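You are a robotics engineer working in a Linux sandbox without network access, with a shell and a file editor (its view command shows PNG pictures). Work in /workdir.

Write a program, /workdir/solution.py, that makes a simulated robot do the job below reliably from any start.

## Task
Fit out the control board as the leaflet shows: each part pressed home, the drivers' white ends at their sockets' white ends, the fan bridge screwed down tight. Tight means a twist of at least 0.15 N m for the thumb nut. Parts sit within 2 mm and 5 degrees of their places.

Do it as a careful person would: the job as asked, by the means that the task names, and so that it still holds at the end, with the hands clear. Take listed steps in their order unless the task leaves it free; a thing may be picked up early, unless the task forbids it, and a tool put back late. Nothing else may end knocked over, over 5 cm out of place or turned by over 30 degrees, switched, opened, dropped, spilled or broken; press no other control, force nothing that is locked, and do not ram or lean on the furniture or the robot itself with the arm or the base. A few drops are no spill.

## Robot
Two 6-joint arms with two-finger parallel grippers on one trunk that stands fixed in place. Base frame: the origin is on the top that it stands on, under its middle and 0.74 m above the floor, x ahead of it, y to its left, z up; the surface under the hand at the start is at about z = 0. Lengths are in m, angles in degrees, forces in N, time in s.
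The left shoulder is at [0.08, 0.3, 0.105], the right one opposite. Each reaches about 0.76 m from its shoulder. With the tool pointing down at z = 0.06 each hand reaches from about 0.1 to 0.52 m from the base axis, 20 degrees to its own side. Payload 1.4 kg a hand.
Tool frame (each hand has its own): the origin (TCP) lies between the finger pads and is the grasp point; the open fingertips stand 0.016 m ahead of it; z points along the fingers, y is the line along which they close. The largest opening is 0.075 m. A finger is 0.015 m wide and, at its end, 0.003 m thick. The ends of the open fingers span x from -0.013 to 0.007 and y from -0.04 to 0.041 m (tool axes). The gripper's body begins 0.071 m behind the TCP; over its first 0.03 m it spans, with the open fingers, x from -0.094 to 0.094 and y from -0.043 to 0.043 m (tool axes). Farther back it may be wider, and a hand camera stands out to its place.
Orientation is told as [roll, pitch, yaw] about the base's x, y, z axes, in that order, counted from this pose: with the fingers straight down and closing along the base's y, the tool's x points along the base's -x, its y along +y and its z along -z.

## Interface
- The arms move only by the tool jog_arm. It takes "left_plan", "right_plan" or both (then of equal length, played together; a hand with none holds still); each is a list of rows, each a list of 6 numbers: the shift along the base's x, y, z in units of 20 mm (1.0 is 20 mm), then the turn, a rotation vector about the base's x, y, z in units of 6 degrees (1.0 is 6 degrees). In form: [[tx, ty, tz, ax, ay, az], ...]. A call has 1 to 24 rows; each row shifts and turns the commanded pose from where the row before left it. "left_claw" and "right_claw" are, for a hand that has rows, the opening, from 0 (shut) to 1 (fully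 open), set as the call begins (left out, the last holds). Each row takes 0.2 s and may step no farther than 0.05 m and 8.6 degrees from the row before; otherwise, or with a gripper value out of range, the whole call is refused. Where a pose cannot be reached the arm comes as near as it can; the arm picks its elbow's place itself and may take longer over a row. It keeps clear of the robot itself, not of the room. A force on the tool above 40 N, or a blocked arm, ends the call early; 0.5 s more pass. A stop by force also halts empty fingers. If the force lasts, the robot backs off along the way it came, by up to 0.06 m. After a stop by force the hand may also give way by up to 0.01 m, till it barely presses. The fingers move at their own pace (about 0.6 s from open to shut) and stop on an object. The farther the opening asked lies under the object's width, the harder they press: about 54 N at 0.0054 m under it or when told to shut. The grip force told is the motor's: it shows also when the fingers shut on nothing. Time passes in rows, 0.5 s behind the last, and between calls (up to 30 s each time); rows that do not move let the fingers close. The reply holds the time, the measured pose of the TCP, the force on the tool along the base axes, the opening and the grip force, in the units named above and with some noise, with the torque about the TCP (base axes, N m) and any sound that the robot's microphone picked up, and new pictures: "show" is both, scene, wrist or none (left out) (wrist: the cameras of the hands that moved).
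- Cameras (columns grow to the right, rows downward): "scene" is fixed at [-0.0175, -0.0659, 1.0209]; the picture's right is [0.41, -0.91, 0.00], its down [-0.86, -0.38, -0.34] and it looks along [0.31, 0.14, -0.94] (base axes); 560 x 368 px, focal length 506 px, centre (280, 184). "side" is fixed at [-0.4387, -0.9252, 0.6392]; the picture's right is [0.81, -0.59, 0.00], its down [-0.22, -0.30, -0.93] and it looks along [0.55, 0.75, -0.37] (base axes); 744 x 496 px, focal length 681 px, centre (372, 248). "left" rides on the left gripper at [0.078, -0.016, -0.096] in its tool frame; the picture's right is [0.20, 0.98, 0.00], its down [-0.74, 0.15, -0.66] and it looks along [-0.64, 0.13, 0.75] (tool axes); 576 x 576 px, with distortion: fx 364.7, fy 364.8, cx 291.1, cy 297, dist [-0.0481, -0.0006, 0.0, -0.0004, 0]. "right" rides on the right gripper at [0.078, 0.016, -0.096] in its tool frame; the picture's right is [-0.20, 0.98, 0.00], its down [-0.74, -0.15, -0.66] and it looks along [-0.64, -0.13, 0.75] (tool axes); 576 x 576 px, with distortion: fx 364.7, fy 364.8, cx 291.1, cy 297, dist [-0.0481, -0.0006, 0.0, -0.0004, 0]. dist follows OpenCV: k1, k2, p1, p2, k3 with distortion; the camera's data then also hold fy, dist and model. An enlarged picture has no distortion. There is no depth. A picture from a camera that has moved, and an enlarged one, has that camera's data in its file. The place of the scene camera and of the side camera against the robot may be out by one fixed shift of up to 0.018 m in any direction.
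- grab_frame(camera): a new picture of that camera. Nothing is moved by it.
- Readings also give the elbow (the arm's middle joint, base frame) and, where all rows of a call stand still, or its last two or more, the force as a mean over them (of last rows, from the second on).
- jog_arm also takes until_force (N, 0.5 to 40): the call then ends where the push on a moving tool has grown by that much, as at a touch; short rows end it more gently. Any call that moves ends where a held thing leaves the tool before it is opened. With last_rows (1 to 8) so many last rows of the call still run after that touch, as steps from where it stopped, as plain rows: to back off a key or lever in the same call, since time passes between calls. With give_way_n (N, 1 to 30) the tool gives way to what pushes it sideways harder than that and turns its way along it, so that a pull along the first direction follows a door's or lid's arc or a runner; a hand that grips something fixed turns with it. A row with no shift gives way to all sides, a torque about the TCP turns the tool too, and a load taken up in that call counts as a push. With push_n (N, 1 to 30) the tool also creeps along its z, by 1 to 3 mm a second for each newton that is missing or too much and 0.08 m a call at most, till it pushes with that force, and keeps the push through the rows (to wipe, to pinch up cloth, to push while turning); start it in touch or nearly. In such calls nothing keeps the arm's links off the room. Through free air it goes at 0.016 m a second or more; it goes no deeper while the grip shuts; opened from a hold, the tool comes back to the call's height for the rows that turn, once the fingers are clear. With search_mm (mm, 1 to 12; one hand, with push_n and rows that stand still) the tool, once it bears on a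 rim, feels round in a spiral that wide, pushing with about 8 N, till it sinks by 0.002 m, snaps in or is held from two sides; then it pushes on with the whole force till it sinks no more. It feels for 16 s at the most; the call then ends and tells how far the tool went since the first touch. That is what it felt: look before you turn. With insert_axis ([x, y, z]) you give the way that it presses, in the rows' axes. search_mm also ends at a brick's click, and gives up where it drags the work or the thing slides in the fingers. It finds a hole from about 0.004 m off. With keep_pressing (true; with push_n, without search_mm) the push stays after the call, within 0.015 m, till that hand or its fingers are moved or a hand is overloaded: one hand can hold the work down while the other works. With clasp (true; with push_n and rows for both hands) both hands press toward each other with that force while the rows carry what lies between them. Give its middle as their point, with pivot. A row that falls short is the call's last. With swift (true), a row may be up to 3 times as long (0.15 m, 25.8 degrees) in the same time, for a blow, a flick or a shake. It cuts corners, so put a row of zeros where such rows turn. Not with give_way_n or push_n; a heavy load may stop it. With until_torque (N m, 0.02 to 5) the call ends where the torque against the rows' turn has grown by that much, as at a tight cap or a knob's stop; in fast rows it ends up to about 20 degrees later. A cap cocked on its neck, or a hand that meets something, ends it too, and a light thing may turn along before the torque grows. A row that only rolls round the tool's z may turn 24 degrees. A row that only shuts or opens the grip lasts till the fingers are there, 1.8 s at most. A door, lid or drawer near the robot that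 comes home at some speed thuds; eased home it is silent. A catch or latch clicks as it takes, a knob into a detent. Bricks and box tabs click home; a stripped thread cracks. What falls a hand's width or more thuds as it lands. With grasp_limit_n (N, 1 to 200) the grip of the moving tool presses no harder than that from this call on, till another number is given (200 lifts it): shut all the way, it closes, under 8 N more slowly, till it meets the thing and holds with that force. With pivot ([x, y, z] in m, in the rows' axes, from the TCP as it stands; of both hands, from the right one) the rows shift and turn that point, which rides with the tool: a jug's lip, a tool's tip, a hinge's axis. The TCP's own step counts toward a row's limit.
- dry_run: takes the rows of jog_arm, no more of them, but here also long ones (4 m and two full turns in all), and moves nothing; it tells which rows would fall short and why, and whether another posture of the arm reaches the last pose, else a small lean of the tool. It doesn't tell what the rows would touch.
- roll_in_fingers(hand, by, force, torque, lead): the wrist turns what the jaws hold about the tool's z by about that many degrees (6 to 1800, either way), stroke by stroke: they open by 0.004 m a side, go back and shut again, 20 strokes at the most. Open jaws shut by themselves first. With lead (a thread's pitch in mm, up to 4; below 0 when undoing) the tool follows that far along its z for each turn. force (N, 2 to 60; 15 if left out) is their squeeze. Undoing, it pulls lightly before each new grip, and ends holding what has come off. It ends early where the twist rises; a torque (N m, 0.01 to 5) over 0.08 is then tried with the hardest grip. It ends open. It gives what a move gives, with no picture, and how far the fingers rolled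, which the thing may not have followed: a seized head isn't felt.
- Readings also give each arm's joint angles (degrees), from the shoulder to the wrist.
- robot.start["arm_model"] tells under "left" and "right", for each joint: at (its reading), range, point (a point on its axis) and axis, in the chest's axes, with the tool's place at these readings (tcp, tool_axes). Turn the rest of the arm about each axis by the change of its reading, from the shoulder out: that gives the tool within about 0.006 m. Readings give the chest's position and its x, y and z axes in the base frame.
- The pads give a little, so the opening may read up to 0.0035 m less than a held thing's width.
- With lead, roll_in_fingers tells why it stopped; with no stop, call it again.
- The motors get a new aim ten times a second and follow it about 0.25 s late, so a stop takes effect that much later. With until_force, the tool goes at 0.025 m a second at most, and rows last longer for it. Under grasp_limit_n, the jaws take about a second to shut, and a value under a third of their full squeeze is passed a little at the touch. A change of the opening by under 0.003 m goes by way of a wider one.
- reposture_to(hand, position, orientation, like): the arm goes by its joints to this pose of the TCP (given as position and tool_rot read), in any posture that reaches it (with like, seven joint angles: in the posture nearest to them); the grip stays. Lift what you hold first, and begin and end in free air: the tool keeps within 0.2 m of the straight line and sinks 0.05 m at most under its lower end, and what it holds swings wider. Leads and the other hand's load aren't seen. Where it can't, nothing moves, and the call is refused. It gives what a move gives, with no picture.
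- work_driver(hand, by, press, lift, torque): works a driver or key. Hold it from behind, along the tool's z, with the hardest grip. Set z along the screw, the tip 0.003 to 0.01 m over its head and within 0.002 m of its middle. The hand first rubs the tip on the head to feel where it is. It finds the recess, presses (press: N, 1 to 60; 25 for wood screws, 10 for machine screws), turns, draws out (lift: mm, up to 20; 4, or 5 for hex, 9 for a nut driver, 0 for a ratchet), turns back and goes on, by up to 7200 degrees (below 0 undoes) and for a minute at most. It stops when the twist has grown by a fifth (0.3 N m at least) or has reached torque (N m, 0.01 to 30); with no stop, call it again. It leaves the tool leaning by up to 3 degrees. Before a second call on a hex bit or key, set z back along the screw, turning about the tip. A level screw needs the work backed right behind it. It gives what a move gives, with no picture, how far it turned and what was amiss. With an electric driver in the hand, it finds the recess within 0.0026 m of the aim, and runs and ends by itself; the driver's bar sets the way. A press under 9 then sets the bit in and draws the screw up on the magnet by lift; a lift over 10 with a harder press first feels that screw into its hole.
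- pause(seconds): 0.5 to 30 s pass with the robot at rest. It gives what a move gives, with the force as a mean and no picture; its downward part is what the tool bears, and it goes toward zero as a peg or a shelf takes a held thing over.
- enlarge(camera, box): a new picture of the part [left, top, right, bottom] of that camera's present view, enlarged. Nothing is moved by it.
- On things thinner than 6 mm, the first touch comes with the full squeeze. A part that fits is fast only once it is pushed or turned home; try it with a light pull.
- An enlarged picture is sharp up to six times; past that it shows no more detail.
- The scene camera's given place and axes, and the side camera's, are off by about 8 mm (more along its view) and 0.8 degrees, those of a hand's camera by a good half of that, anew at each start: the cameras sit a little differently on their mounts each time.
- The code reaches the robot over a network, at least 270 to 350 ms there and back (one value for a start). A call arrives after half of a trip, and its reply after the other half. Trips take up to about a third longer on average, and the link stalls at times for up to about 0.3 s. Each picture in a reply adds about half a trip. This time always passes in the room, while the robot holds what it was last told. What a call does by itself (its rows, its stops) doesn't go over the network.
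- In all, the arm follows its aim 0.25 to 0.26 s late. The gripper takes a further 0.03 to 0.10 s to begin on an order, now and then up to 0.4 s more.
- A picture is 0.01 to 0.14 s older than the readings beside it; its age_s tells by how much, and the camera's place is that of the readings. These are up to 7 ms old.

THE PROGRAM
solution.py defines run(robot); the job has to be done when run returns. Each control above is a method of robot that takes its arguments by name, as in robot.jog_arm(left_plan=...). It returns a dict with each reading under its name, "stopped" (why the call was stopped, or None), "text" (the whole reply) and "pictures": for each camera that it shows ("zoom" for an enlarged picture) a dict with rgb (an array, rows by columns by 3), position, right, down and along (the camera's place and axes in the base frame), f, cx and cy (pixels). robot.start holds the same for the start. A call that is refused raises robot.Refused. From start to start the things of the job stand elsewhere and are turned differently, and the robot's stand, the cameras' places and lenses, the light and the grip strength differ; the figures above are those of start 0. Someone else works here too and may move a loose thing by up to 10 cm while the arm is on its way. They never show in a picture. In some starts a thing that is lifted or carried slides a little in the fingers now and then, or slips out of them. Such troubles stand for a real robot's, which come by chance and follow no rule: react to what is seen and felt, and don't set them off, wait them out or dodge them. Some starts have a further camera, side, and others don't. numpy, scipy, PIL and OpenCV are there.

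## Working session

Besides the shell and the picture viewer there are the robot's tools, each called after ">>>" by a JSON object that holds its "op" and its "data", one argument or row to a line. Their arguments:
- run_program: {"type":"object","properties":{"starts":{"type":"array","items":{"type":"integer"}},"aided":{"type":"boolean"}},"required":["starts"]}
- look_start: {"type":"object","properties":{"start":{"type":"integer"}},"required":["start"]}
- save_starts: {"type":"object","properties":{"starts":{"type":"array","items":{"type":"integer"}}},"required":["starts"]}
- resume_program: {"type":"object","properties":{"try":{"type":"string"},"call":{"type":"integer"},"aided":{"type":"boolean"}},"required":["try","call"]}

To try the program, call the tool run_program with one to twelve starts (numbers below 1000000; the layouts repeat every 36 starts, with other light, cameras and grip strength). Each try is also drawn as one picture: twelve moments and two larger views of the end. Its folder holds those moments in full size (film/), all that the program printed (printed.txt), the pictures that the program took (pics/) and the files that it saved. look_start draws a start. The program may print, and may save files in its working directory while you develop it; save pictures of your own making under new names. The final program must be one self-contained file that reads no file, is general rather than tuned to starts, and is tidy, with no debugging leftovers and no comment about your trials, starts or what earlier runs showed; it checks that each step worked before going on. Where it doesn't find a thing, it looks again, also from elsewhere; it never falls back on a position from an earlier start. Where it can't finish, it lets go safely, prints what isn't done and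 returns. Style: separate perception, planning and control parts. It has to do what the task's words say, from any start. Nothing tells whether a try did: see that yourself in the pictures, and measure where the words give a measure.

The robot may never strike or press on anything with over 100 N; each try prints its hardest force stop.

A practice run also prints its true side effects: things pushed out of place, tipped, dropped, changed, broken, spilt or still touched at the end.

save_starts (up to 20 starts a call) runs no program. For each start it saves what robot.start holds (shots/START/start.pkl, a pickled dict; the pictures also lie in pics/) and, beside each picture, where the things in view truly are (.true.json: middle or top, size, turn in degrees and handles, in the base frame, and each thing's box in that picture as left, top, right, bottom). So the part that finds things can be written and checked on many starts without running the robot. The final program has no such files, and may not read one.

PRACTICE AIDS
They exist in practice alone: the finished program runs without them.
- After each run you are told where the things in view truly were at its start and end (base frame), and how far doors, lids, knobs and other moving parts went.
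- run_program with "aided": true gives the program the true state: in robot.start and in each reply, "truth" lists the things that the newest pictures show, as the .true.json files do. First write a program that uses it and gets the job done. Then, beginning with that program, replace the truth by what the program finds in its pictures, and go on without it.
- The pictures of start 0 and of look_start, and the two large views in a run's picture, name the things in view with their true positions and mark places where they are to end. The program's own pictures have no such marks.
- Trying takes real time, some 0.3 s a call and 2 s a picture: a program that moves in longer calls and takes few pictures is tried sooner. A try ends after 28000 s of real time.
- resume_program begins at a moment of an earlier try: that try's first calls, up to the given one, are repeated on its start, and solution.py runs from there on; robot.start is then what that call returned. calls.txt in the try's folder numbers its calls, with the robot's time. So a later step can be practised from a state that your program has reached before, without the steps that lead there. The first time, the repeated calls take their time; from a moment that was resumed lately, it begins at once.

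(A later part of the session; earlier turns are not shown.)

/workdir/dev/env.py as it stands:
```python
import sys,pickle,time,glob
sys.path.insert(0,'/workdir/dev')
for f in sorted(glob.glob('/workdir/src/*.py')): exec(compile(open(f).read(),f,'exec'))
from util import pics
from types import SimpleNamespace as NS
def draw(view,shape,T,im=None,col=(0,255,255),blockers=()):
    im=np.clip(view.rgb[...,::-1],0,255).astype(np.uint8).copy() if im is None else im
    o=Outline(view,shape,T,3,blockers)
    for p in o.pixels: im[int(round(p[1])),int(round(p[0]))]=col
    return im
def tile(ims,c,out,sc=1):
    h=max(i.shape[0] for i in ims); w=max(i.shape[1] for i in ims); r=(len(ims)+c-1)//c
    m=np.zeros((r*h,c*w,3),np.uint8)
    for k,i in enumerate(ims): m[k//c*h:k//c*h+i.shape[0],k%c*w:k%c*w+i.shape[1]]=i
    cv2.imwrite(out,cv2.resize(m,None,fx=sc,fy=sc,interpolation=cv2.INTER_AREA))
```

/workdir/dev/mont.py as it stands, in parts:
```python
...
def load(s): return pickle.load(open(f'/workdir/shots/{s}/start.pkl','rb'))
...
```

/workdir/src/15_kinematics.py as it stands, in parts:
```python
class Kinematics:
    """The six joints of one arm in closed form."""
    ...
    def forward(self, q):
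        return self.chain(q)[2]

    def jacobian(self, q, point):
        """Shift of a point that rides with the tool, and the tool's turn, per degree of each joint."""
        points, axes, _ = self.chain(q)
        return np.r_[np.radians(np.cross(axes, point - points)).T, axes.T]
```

```bash
cd /workdir; cat > dev/t10.py <<'E'
exec(open('/workdir/dev/env.py').read())
np.set_printoptions(precision=2,suppress=True,linewidth=170)
L=pickle.load(open('runs/010_start0/log.pkl','rb')); st=L[0][2]
kin=Kinematics(st['arm_model']['left'],np.array(st['chest position']))
R=[r for n,k,r in L if r.get('tag')=='rand']
e=np.array([r['qcmd']-r['q'] for r in R]); W=np.array([r['left_contact_force']+r['left_torque'] for r in R]); S=np.array([np.sign(r['q']-r['before']) for r in R])
print(np.c_[e,S,W])
q=R[0]['q']; J=kin.jacobian(q,kin.forward(q)[:3,3]); J=J*np.r_[[57.3/1000]*3,[1]*3][:,None]
print(J)
tau=-W@J; print(tau)
A=np.c_[e,np.ones(len(e))]; print(np.linalg.lstsq(A,tau,rcond=None)[0].T*57.3)
print('F from e');print(np.linalg.lstsq(A,W,rcond=None)[0].T)
print('pred unit Kp');print(-np.linalg.inv(J).T/57.3*np.array([80,80,80,10,10,10]))
E
python dev/t10.py
```

```text
[[-0.03 -0.89  0.02  0.48 -0.22 -0.22 -1.   -1.    1.    1.   -1.   -1.    3.9  -3.5   2.1   0.   -0.08  0.05]
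 [ 0.49  1.11 -1.24  0.71 -0.01  0.16  1.    1.   -1.    1.    1.    1.   -3.8   4.2  -1.   -0.03 -0.03 -0.02]
 [ 0.25  1.01 -0.86 -0.24  0.18  0.25  1.    1.    1.   -1.    1.    1.   -3.4   3.7  -1.3  -0.02  0.05 -0.03]
 [ 0.13  0.09  1.2   0.12 -0.06 -0.41 -1.    1.    1.    1.    1.   -1.    0.1   0.    1.2  -0.03 -0.01  0.06]
 [-0.19  0.15 -0.63 -0.06  0.03  0.49 -1.   -1.   -1.   -1.   -1.    1.   -4.7   2.3  -2.    0.    0.02 -0.05]
 [ 0.53 -0.96 -0.67  0.83  0.34 -0.48  1.   -1.   -1.    1.    1.   -1.    0.9   0.3  -1.9  -0.01 -0.02  0.03]
 [-0.15 -0.78  1.12  0.24  0.03 -0.09 -1.    1.    1.    1.    1.   -1.    2.5  -1.6   1.1  -0.06  0.02 -0.01]
 [-0.31  0.26  0.3   0.11  0.19  0.39 -1.    1.    1.   -1.    1.    1.   -0.4  -1.9   0.7   0.    0.01 -0.04]
 [-0.09 -1.28 -0.5   0.03 -0.19  0.31 -1.   -1.   -1.    1.   -1.    1.    0.3  -0.1  -1.6   0.04 -0.02 -0.05]
 [-0.14 -0.71 -0.17  0.07 -0.42  0.01  1.   -1.   -1.   -1.    1.    1.   -1.1   1.1  -2.3  -0.01 -0.04  0.  ]
 [ 0.36 -0.7   0.11 -0.11  0.37 -0.01  1.   -1.    1.   -1.    1.    1.    5.   -2.3   1.7   0.01  0.04 -0.03]
 [-0.16  0.11  1.35 -0.39  0.21 -0.18 -1.    1.    1.    1.    1.   -1.    2.2  -3.3   1.1  -0.02  0.    0.08]
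 [ 0.06 -0.1   0.53 -0.26 -0.34  0.53  1.    1.   -1.   -1.   -1.    1.    1.4   0.5   0.2   0.08  0.03 -0.02]
 [ 0.33  0.1  -0.06  0.23  0.22 -0.07  1.   -1.    1.    1.    1.   -1.   -3.4   4.5  -2.8  -0.05 -0.04  0.01]]
[[-0.24 -0.01 -0.19 -0.2   0.1  -0.  ]
 [-0.29  0.01  0.13  0.14  0.14 -0.04]
 [-0.   -0.36 -0.21  0.04 -0.03  0.  ]
 [ 0.    0.58  0.58  0.58  0.81  0.02]
 [ 0.    0.81  0.81  0.81 -0.58  0.01]
 [-1.    0.    0.   -0.   -0.01  1.  ]]
[[-0.03  0.88  1.71  1.23  0.11 -0.2 ]
 [ 0.29 -0.38 -1.45 -1.24 -0.22  0.2 ]
 [ 0.23 -0.56 -1.44 -1.16 -0.17  0.19]
 [ 0.08  0.46  0.3  -0.    0.04 -0.06]
 [-0.52 -0.8  -1.63 -1.18  0.1   0.15]
 [ 0.34 -0.66 -0.26  0.23 -0.18 -0.02]
 [ 0.13  0.45  0.94  0.69  0.07 -0.06]
 [-0.7   0.25  0.32  0.15  0.32 -0.04]
 [-0.01 -0.58 -0.28  0.13 -0.1   0.05]
 [ 0.06 -0.81 -0.81 -0.24 -0.12  0.05]
 [ 0.51  0.64  1.57  1.19 -0.11 -0.07]
 [-0.35  0.45  1.1   0.86  0.28 -0.22]
 [ 0.47  0.01  0.17  0.13 -0.24  0.04]
 [ 0.5  -1.01 -1.78 -1.12 -0.34  0.19]]
[[105.13  -9.53  10.05 -11.13 -30.29  17.17  -4.74]
 [  7.32  -1.67  36.63  23.29  11.1   15.03 -12.83]
 [ 16.08 -40.18  55.78  17.39  35.43  17.75 -20.79]
 [  8.82 -41.34  32.18   3.18  28.79   3.76 -12.14]
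 [-46.16   3.51   0.7    5.92  18.64 -10.25   1.11]
 [  9.15   2.93  -3.92  -0.25  -3.98   8.48   0.5 ]]
F from e
[[ 3.64 -2.67  2.33 -0.12  1.04  1.35 -0.97]
 [ 3.27  1.59 -1.37 -0.5  -2.52  0.36  0.48]
 [ 0.54 -0.03  1.73  0.99  0.54  1.   -0.64]
 [ 0.07 -0.03  0.01 -0.02 -0.04  0.09 -0.02]
 [ 0.05 -0.    0.02 -0.04  0.06  0.07 -0.01]
 [-0.02  0.02  0.01 -0.02 -0.04 -0.13  0.01]]
pred unit Kp
[[ 1.93 -5.34  8.46 -0.39 -0.    0.24]
 [ 2.71  3.78 -5.99  0.27 -0.    0.34]
 [ 0.   -0.24  5.91 -0.71  0.    0.  ]
 [-0.45 -0.91  1.44 -0.17 -0.14 -0.06]
 [ 0.32 -1.27  1.74 -0.2   0.1   0.04]
 [ 0.13  0.19 -0.3   0.02  0.   -0.16]]
```

```bash
cd /workdir; ls; ls src dev runs tmp | head -120; wc -l src/*.py
```

```text
dev
pics
runs
shots
solution.py
src
start0
tmp
dev:
ba.py
env.py
mk.sh
models0.py
mont.py
p1.py
p2.py
p3.py
p4.py
p5.py
p6.py
p7.py
plotj.py
probe_lib.py
t1.py
t10.py
t2.py
t3.py
t4.py
t5.py
t6.py
t7.py
t8.py
t9.py
tile.py
truth.py
util.py

runs:
003_start0
004_start0
005_start0
005_start10
005_start3
005_start5
005_start7
006_start0
007_start1
007_start19
008_start1
009_start0
009_start1
009_start2
009_start3
010_start0
010_start4

src:
00_head.py
10_geometry.py
15_kinematics.py
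20_models.py
30_fit.py

tmp:
a.png
b.png
boardP.pkl
boardP2.pkl
boardT.pkl
cal_009_start0.pkl
cal_009_start1.pkl
cal_009_start2.pkl
cal_009_start3.pkl
calib.pkl
init.pkl
m0.png
m1.png
m2.png
m3.png
o1.txt
o2.txt
   17 src/00_head.py
  175 src/10_geometry.py
   66 src/15_kinematics.py
  118 src/20_models.py
  266 src/30_fit.py
  642 total
```

```bash
cd /workdir; cat src/00_head.py src/10_geometry.py src/15_kinematics.py
```

```text
"""Fits out the control board: drivers, fuses, relay, plugs, fan bridge and thumb nuts.

Sections: geometry, models of the things, perception, planning, control, the job.
Lengths are in mm and angles in degrees; a pose is a 4 x 4 matrix.
"""
import itertools
import os
from dataclasses import dataclass, field

os.environ.setdefault("OPENBLAS_NUM_THREADS", "1")

import cv2
import numpy as np
from numpy.lib.stride_tricks import sliding_window_view
from scipy.spatial.transform import Rotation

cv2.setNumThreads(1)


# ======================================================================================
# Geometry
# ======================================================================================

EX, EY, EZ = np.eye(3)


def unit(v):
    return v / (np.linalg.norm(v, axis=-1, keepdims=True) + 1e-12)


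def rot(vector):
    """Rotation matrix of a rotation vector in degrees."""
    return cv2.Rodrigues(np.radians(np.asarray(vector, float)))[0]


def rotvec(matrix):
    return Rotation.from_matrix(matrix[:3, :3]).as_rotvec(degrees=True)


def angle_between(a, b):
    return float(np.degrees(np.arccos(np.clip(unit(a) @ unit(b), -1, 1))))


def rot_between(a, b):
    """The smallest rotation that takes direction a to direction b."""
    axis = np.cross(a, b)
    if np.linalg.norm(axis) < 1e-9:
        axis = np.cross(a, EY if abs(a[1]) < 0.9 else EX)
    return rot(unit(axis) * angle_between(a, b))


def pose(position=(0, 0, 0), rotation=None):
    out = np.eye(4)
    out[:3, 3] = position
    if rotation is not None:
        out[:3, :3] = rotation
    return out


def inv(T):
    return pose(-T[:3, :3].T @ T[:3, 3], T[:3, :3].T)


def apply(T, points):
    return np.asarray(points, float) @ T[:3, :3].T + T[:3, 3]


def shifted(T, offset):
    return pose(T[:3, 3] + offset, T[:3, :3])


def nudged(T, step):
    """T shifted by step[:3] and turned about its own origin by step[3:]."""
    return pose(T[:3, 3] + step[:3], rot(step[3:]) @ T[:3, :3])


def difference(A, B):
    """The step with which nudged(B, step) is A."""
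    return np.r_[A[:3, 3] - B[:3, 3], rotvec(A[:3, :3] @ B[:3, :3].T)]


def pose_gap(A, B):
    """Distance and angle between two poses."""
    step = difference(A, B)
    return float(np.linalg.norm(step[:3])), float(np.linalg.norm(step[3:]))


class Solid:
    """A convex prism: a polygon drawn out along one axis from lo to hi, where it may end smaller.

    Its edges are rounded by `radius`; a `decal` is a flat marking, of which only the outline
    shows; `fine` marks detail that is left out of coarse searches.
    """

    def __init__(self, polygon, axis, lo, hi, material, radius=0.0, decal=False, fine=False, ending=None):
        count = len(polygon)
        self.corners = np.zeros((2 * count, 3))
        self.corners[:, [k for k in range(3) if k != axis]] = np.r_[polygon, polygon if ending is None else ending]
        self.corners[:, axis] = np.repeat([lo, hi], count)
        first, last = self.corners[:count], self.corners[count:]
        sides = unit(np.cross(np.roll(first, -1, axis=0) - first, last - first))
        sides *= np.sign(np.sum(sides * (first - self.corners.mean(0)), axis=1))[:, None]
        self.normals = np.r_[sides, np.outer([-1, 1], np.eye(3)[axis] * np.sign(hi - lo))]
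        self.offsets = (self.normals @ self.corners.T).max(axis=1)
        # An edge is: two corners, two faces, and whether the surface is smooth across it.
        self.edges = [(count + i, count + (i + 1) % count, i, count + 1, 0) for i in range(count)]
        if not decal:
            self.edges += [(i, (i + 1) % count, i, count, 0) for i in range(count)]
            self.edges += [(i, count + i, (i - 1) % count, i, int(count > 8)) for i in range(count)]
        self.material, self.radius, self.decal, self.fine = material, radius, decal, fine


def rectangle(u, v, width, height):
    return [(u + a * width / 2, v + b * height / 2) for a, b in ((-1, -1), (1, -1), (1, 1), (-1, 1))]


def circle(u, v, diameter, sides=16, phase=0.0):
    angles = np.radians(phase) + np.arange(sides) * 2 * np.pi / sides
    return np.c_[u + diameter / 2 * np.cos(angles), v + diameter / 2 * np.sin(angles)]


def block(x, y, width, depth, bottom, top, material, **options):
    return Solid(rectangle(x, y, width, depth), 2, bottom, top, material, **options)


def marking(polygon, axis, level, outward, material, **options):
    return Solid(polygon, axis, level, level + 0.03 * outward, material, decal=True, **options)


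class Shape:
    """A rigid thing made of solids, ready for casting rays and for tracing its edges."""

    def __init__(self, solids):
        self.solids = solids
        most = max(len(s.normals) for s in solids)
        self.faces_each = most
        self.normals = np.zeros((len(solids), most, 3))
        self.offsets = np.ones((len(solids), most))
        ends, faces, flags = [], [], []
        for i, s in enumerate(solids):
            self.normals[i, :len(s.normals)] = s.normals
            self.offsets[i, :len(s.normals)] = s.offsets
            edges = np.array(s.edges)
            ends.append(s.corners[edges[:, :2]])
            faces.append(edges[:, 2:4] + i * most)
            flags.append(np.c_[edges[:, 4], np.tile([s.radius, s.decal, s.fine], (len(edges), 1))])
        self.ends, self.edge_faces, flags = (np.concatenate(v) for v in (ends, faces, flags))
        self.smooth, self.decal, self.fine = (flags[:, k] > 0 for k in (0, 2, 3))
        self.radius = flags[:, 1]
        self.face_normals = self.normals.reshape(-1, 3)
        self.face_offsets = self.offsets.ravel()
        self.face_materials = np.repeat([MATERIAL_INDEX[s.material] for s in solids], most)
        self.lo = np.array([s.corners.min(0) for s in solids])
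        self.hi = np.array([s.corners.max(0) for s in solids])
        pick = np.array(list(itertools.product((False, True), repeat=3)))
        self.boxes = np.where(pick, self.hi[:, None], self.lo[:, None])
        self.corners = np.concatenate([s.corners for s in solids if not s.decal])
        self.centre = (self.lo.min(0) + self.hi.max(0)) / 2
        self.reach = np.linalg.norm(self.corners - self.centre, axis=1).max()

    def cast(self, in_camera, slopes):
        """First face (-1: none) and its depth on each ray (x/z, y/z) of the camera."""
        face, depth = np.full(len(slopes), -1), np.full(len(slopes), np.inf)
        boxes = apply(in_camera, self.boxes)
        flat = boxes[..., :2] / np.maximum(boxes[..., 2:], 1.0)
        lo, hi = flat.min(1), flat.max(1)
        x, y = slopes[:, :1], slopes[:, 1:]
        ray, solid = np.nonzero((x > lo[:, 0]) & (x < hi[:, 0]) & (y > lo[:, 1]) & (y < hi[:, 1]))
        if not len(ray):
            return face, depth
        eye = inv(in_camera)[:3, 3]
        directions = np.c_[slopes, np.ones(len(slopes))] @ in_camera[:3, :3]
        rate = np.einsum("pfk,pk->pf", self.normals[solid], directions[ray]) + 1e-12
        reach = (self.offsets - self.normals @ eye)[solid] / rate
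        entries = np.where(rate < 0, reach, -np.inf)
        first, near = entries.argmax(1), entries.max(1)
        hits = np.flatnonzero((near > 0) & (near < np.where(rate > 0, reach, np.inf).min(1)))
        hits = hits[np.argsort(-near[hits])]
        face[ray[hits]] = solid[hits] * self.faces_each + first[hits]
        depth[ray[hits]] = near[hits]
        return face, depth

    def edge_points(self, edge, share, eye):
        """Points on edges as seen from the eye; rounded edges lie a little inside."""
        start, end = self.ends[edge, 0], self.ends[edge, 1]
        points = start + (end - start) * share[:, None]
        normals = self.face_normals[self.edge_faces[edge]]
        both = normals.sum(1)
        grazing = unit(np.cross(end - start, points - eye))
        grazing *= np.sign(np.sum(grazing * both, axis=1))[:, None]
        crease = (np.einsum("pfk,pk->pf", normals, eye - points) > 0).all(1)
        return points + self.radius[edge, None] * (np.where(crease[:, None], unit(both), grazing) - both)


class Kinematics:
    """The six joints of one arm in closed form."""

    def __init__(self, model, chest):
        moving = [i for i, (lo, hi) in enumerate(model["range"]) if hi - lo > 5]
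        self.at, self.range = np.array(model["at"])[moving], np.array(model["range"])[moving]
        self.points = (np.array(model["point"])[moving] + chest) * 1000
        self.axes = unit(np.array(model["axis"], float)[moving])
        self.tool = pose((np.array(model["tcp"]) + chest) * 1000, Rotation.from_matrix(np.array(model["tool_axes"]).T).as_matrix())
        P, A = self.points, self.axes
        wrist = P[4] + A[4] * ((P[5] - P[4]) @ A[4])
        self.wrist = apply(inv(self.tool), wrist)
        self.base = np.array([P[0, 0], P[0, 1], P[1, 2]])
        self.shoulder = np.linalg.norm((P[1] - P[0])[:2])
        self.upper, self.fore, self.hand = (np.linalg.norm(v) for v in (P[2] - P[1], P[3] - P[2], wrist - P[3]))
        raw = self._angles(self.tool)
        side = np.array([-np.sin(raw[0]), np.cos(raw[0]), 0])
        self.sign = np.sign([A[0, 2], *(A[1:4] @ side), A[4] @ np.cross(side, EZ), A[5] @ self.tool[:3, 2]])
        self.zero = self.at - self.sign * np.degrees(raw)

    def _angles(self, tools):
        R = tools[..., :3, :3]
        wrist = tools[..., :3, 3] + R @ self.wrist - self.base
        heading = np.arctan2(wrist[..., 1], wrist[..., 0])
        out = np.stack([np.cos(heading), np.sin(heading), 0 * heading], -1)
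        along = R[..., 2]
        lean = np.arcsin(np.clip(along[..., 1] * out[..., 0] - along[..., 0] * out[..., 1], -1, 1))
        dip = np.arctan2(-along[..., 2], np.sum(along * out, -1))
        dip = np.where(dip < -np.pi / 2, dip + 2 * np.pi, dip)
        r = np.sum(wrist * out, -1) - self.shoulder - self.hand * np.cos(dip)
        h = wrist[..., 2] + self.hand * np.sin(dip)
        fold = (r * r + h * h - self.upper ** 2 - self.fore ** 2) / (2 * self.upper * self.fore)
        elbow = np.arccos(np.where(np.abs(fold) <= 1, fold, np.nan))
        shoulder = -np.arctan2(h, r) - np.arctan2(self.fore * np.sin(elbow), self.upper + self.fore * fold)
        up = out * np.sin(dip)[..., None] + EZ * np.cos(dip)[..., None]
        roll = np.arctan2(np.sum(up * R[..., 1], -1), -np.sum(up * R[..., 0], -1))
        return np.stack([heading, shoulder, elbow, dip - shoulder - elbow, lean, roll], -1)

    def joints(self, tools):
        """Joint angles for one tool pose or a stack of them; nan where out of reach."""
        return self.zero + self.sign * np.degrees(self._angles(tools))

    def margin(self, tools):
        """Degrees that the joints keep from their limits (negative: out of reach)."""
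        q = self.joints(tools)
        return np.nan_to_num(np.minimum(q - self.range[:, 0], self.range[:, 1] - q).min(-1), nan=-99.0)

    def chain(self, q):
        """A point on each joint's axis, each axis, and the tool pose."""
        T, points, axes = np.eye(4), [], []
        for point, axis, angle in zip(self.points, self.axes, q - self.at):
            points.append(apply(T, point))
            axes.append(T[:3, :3] @ axis)
            turn = rot(axis * angle)
            T = T @ pose(point - turn @ point, turn)
        return np.array(points), np.array(axes), T @ self.tool

    def forward(self, q):
        return self.chain(q)[2]

    def jacobian(self, q, point):
        """Shift of a point that rides with the tool, and the tool's turn, per degree of each joint."""
        points, axes, _ = self.chain(q)
        return np.r_[np.radians(np.cross(axes, point - points)).T, axes.T]
```

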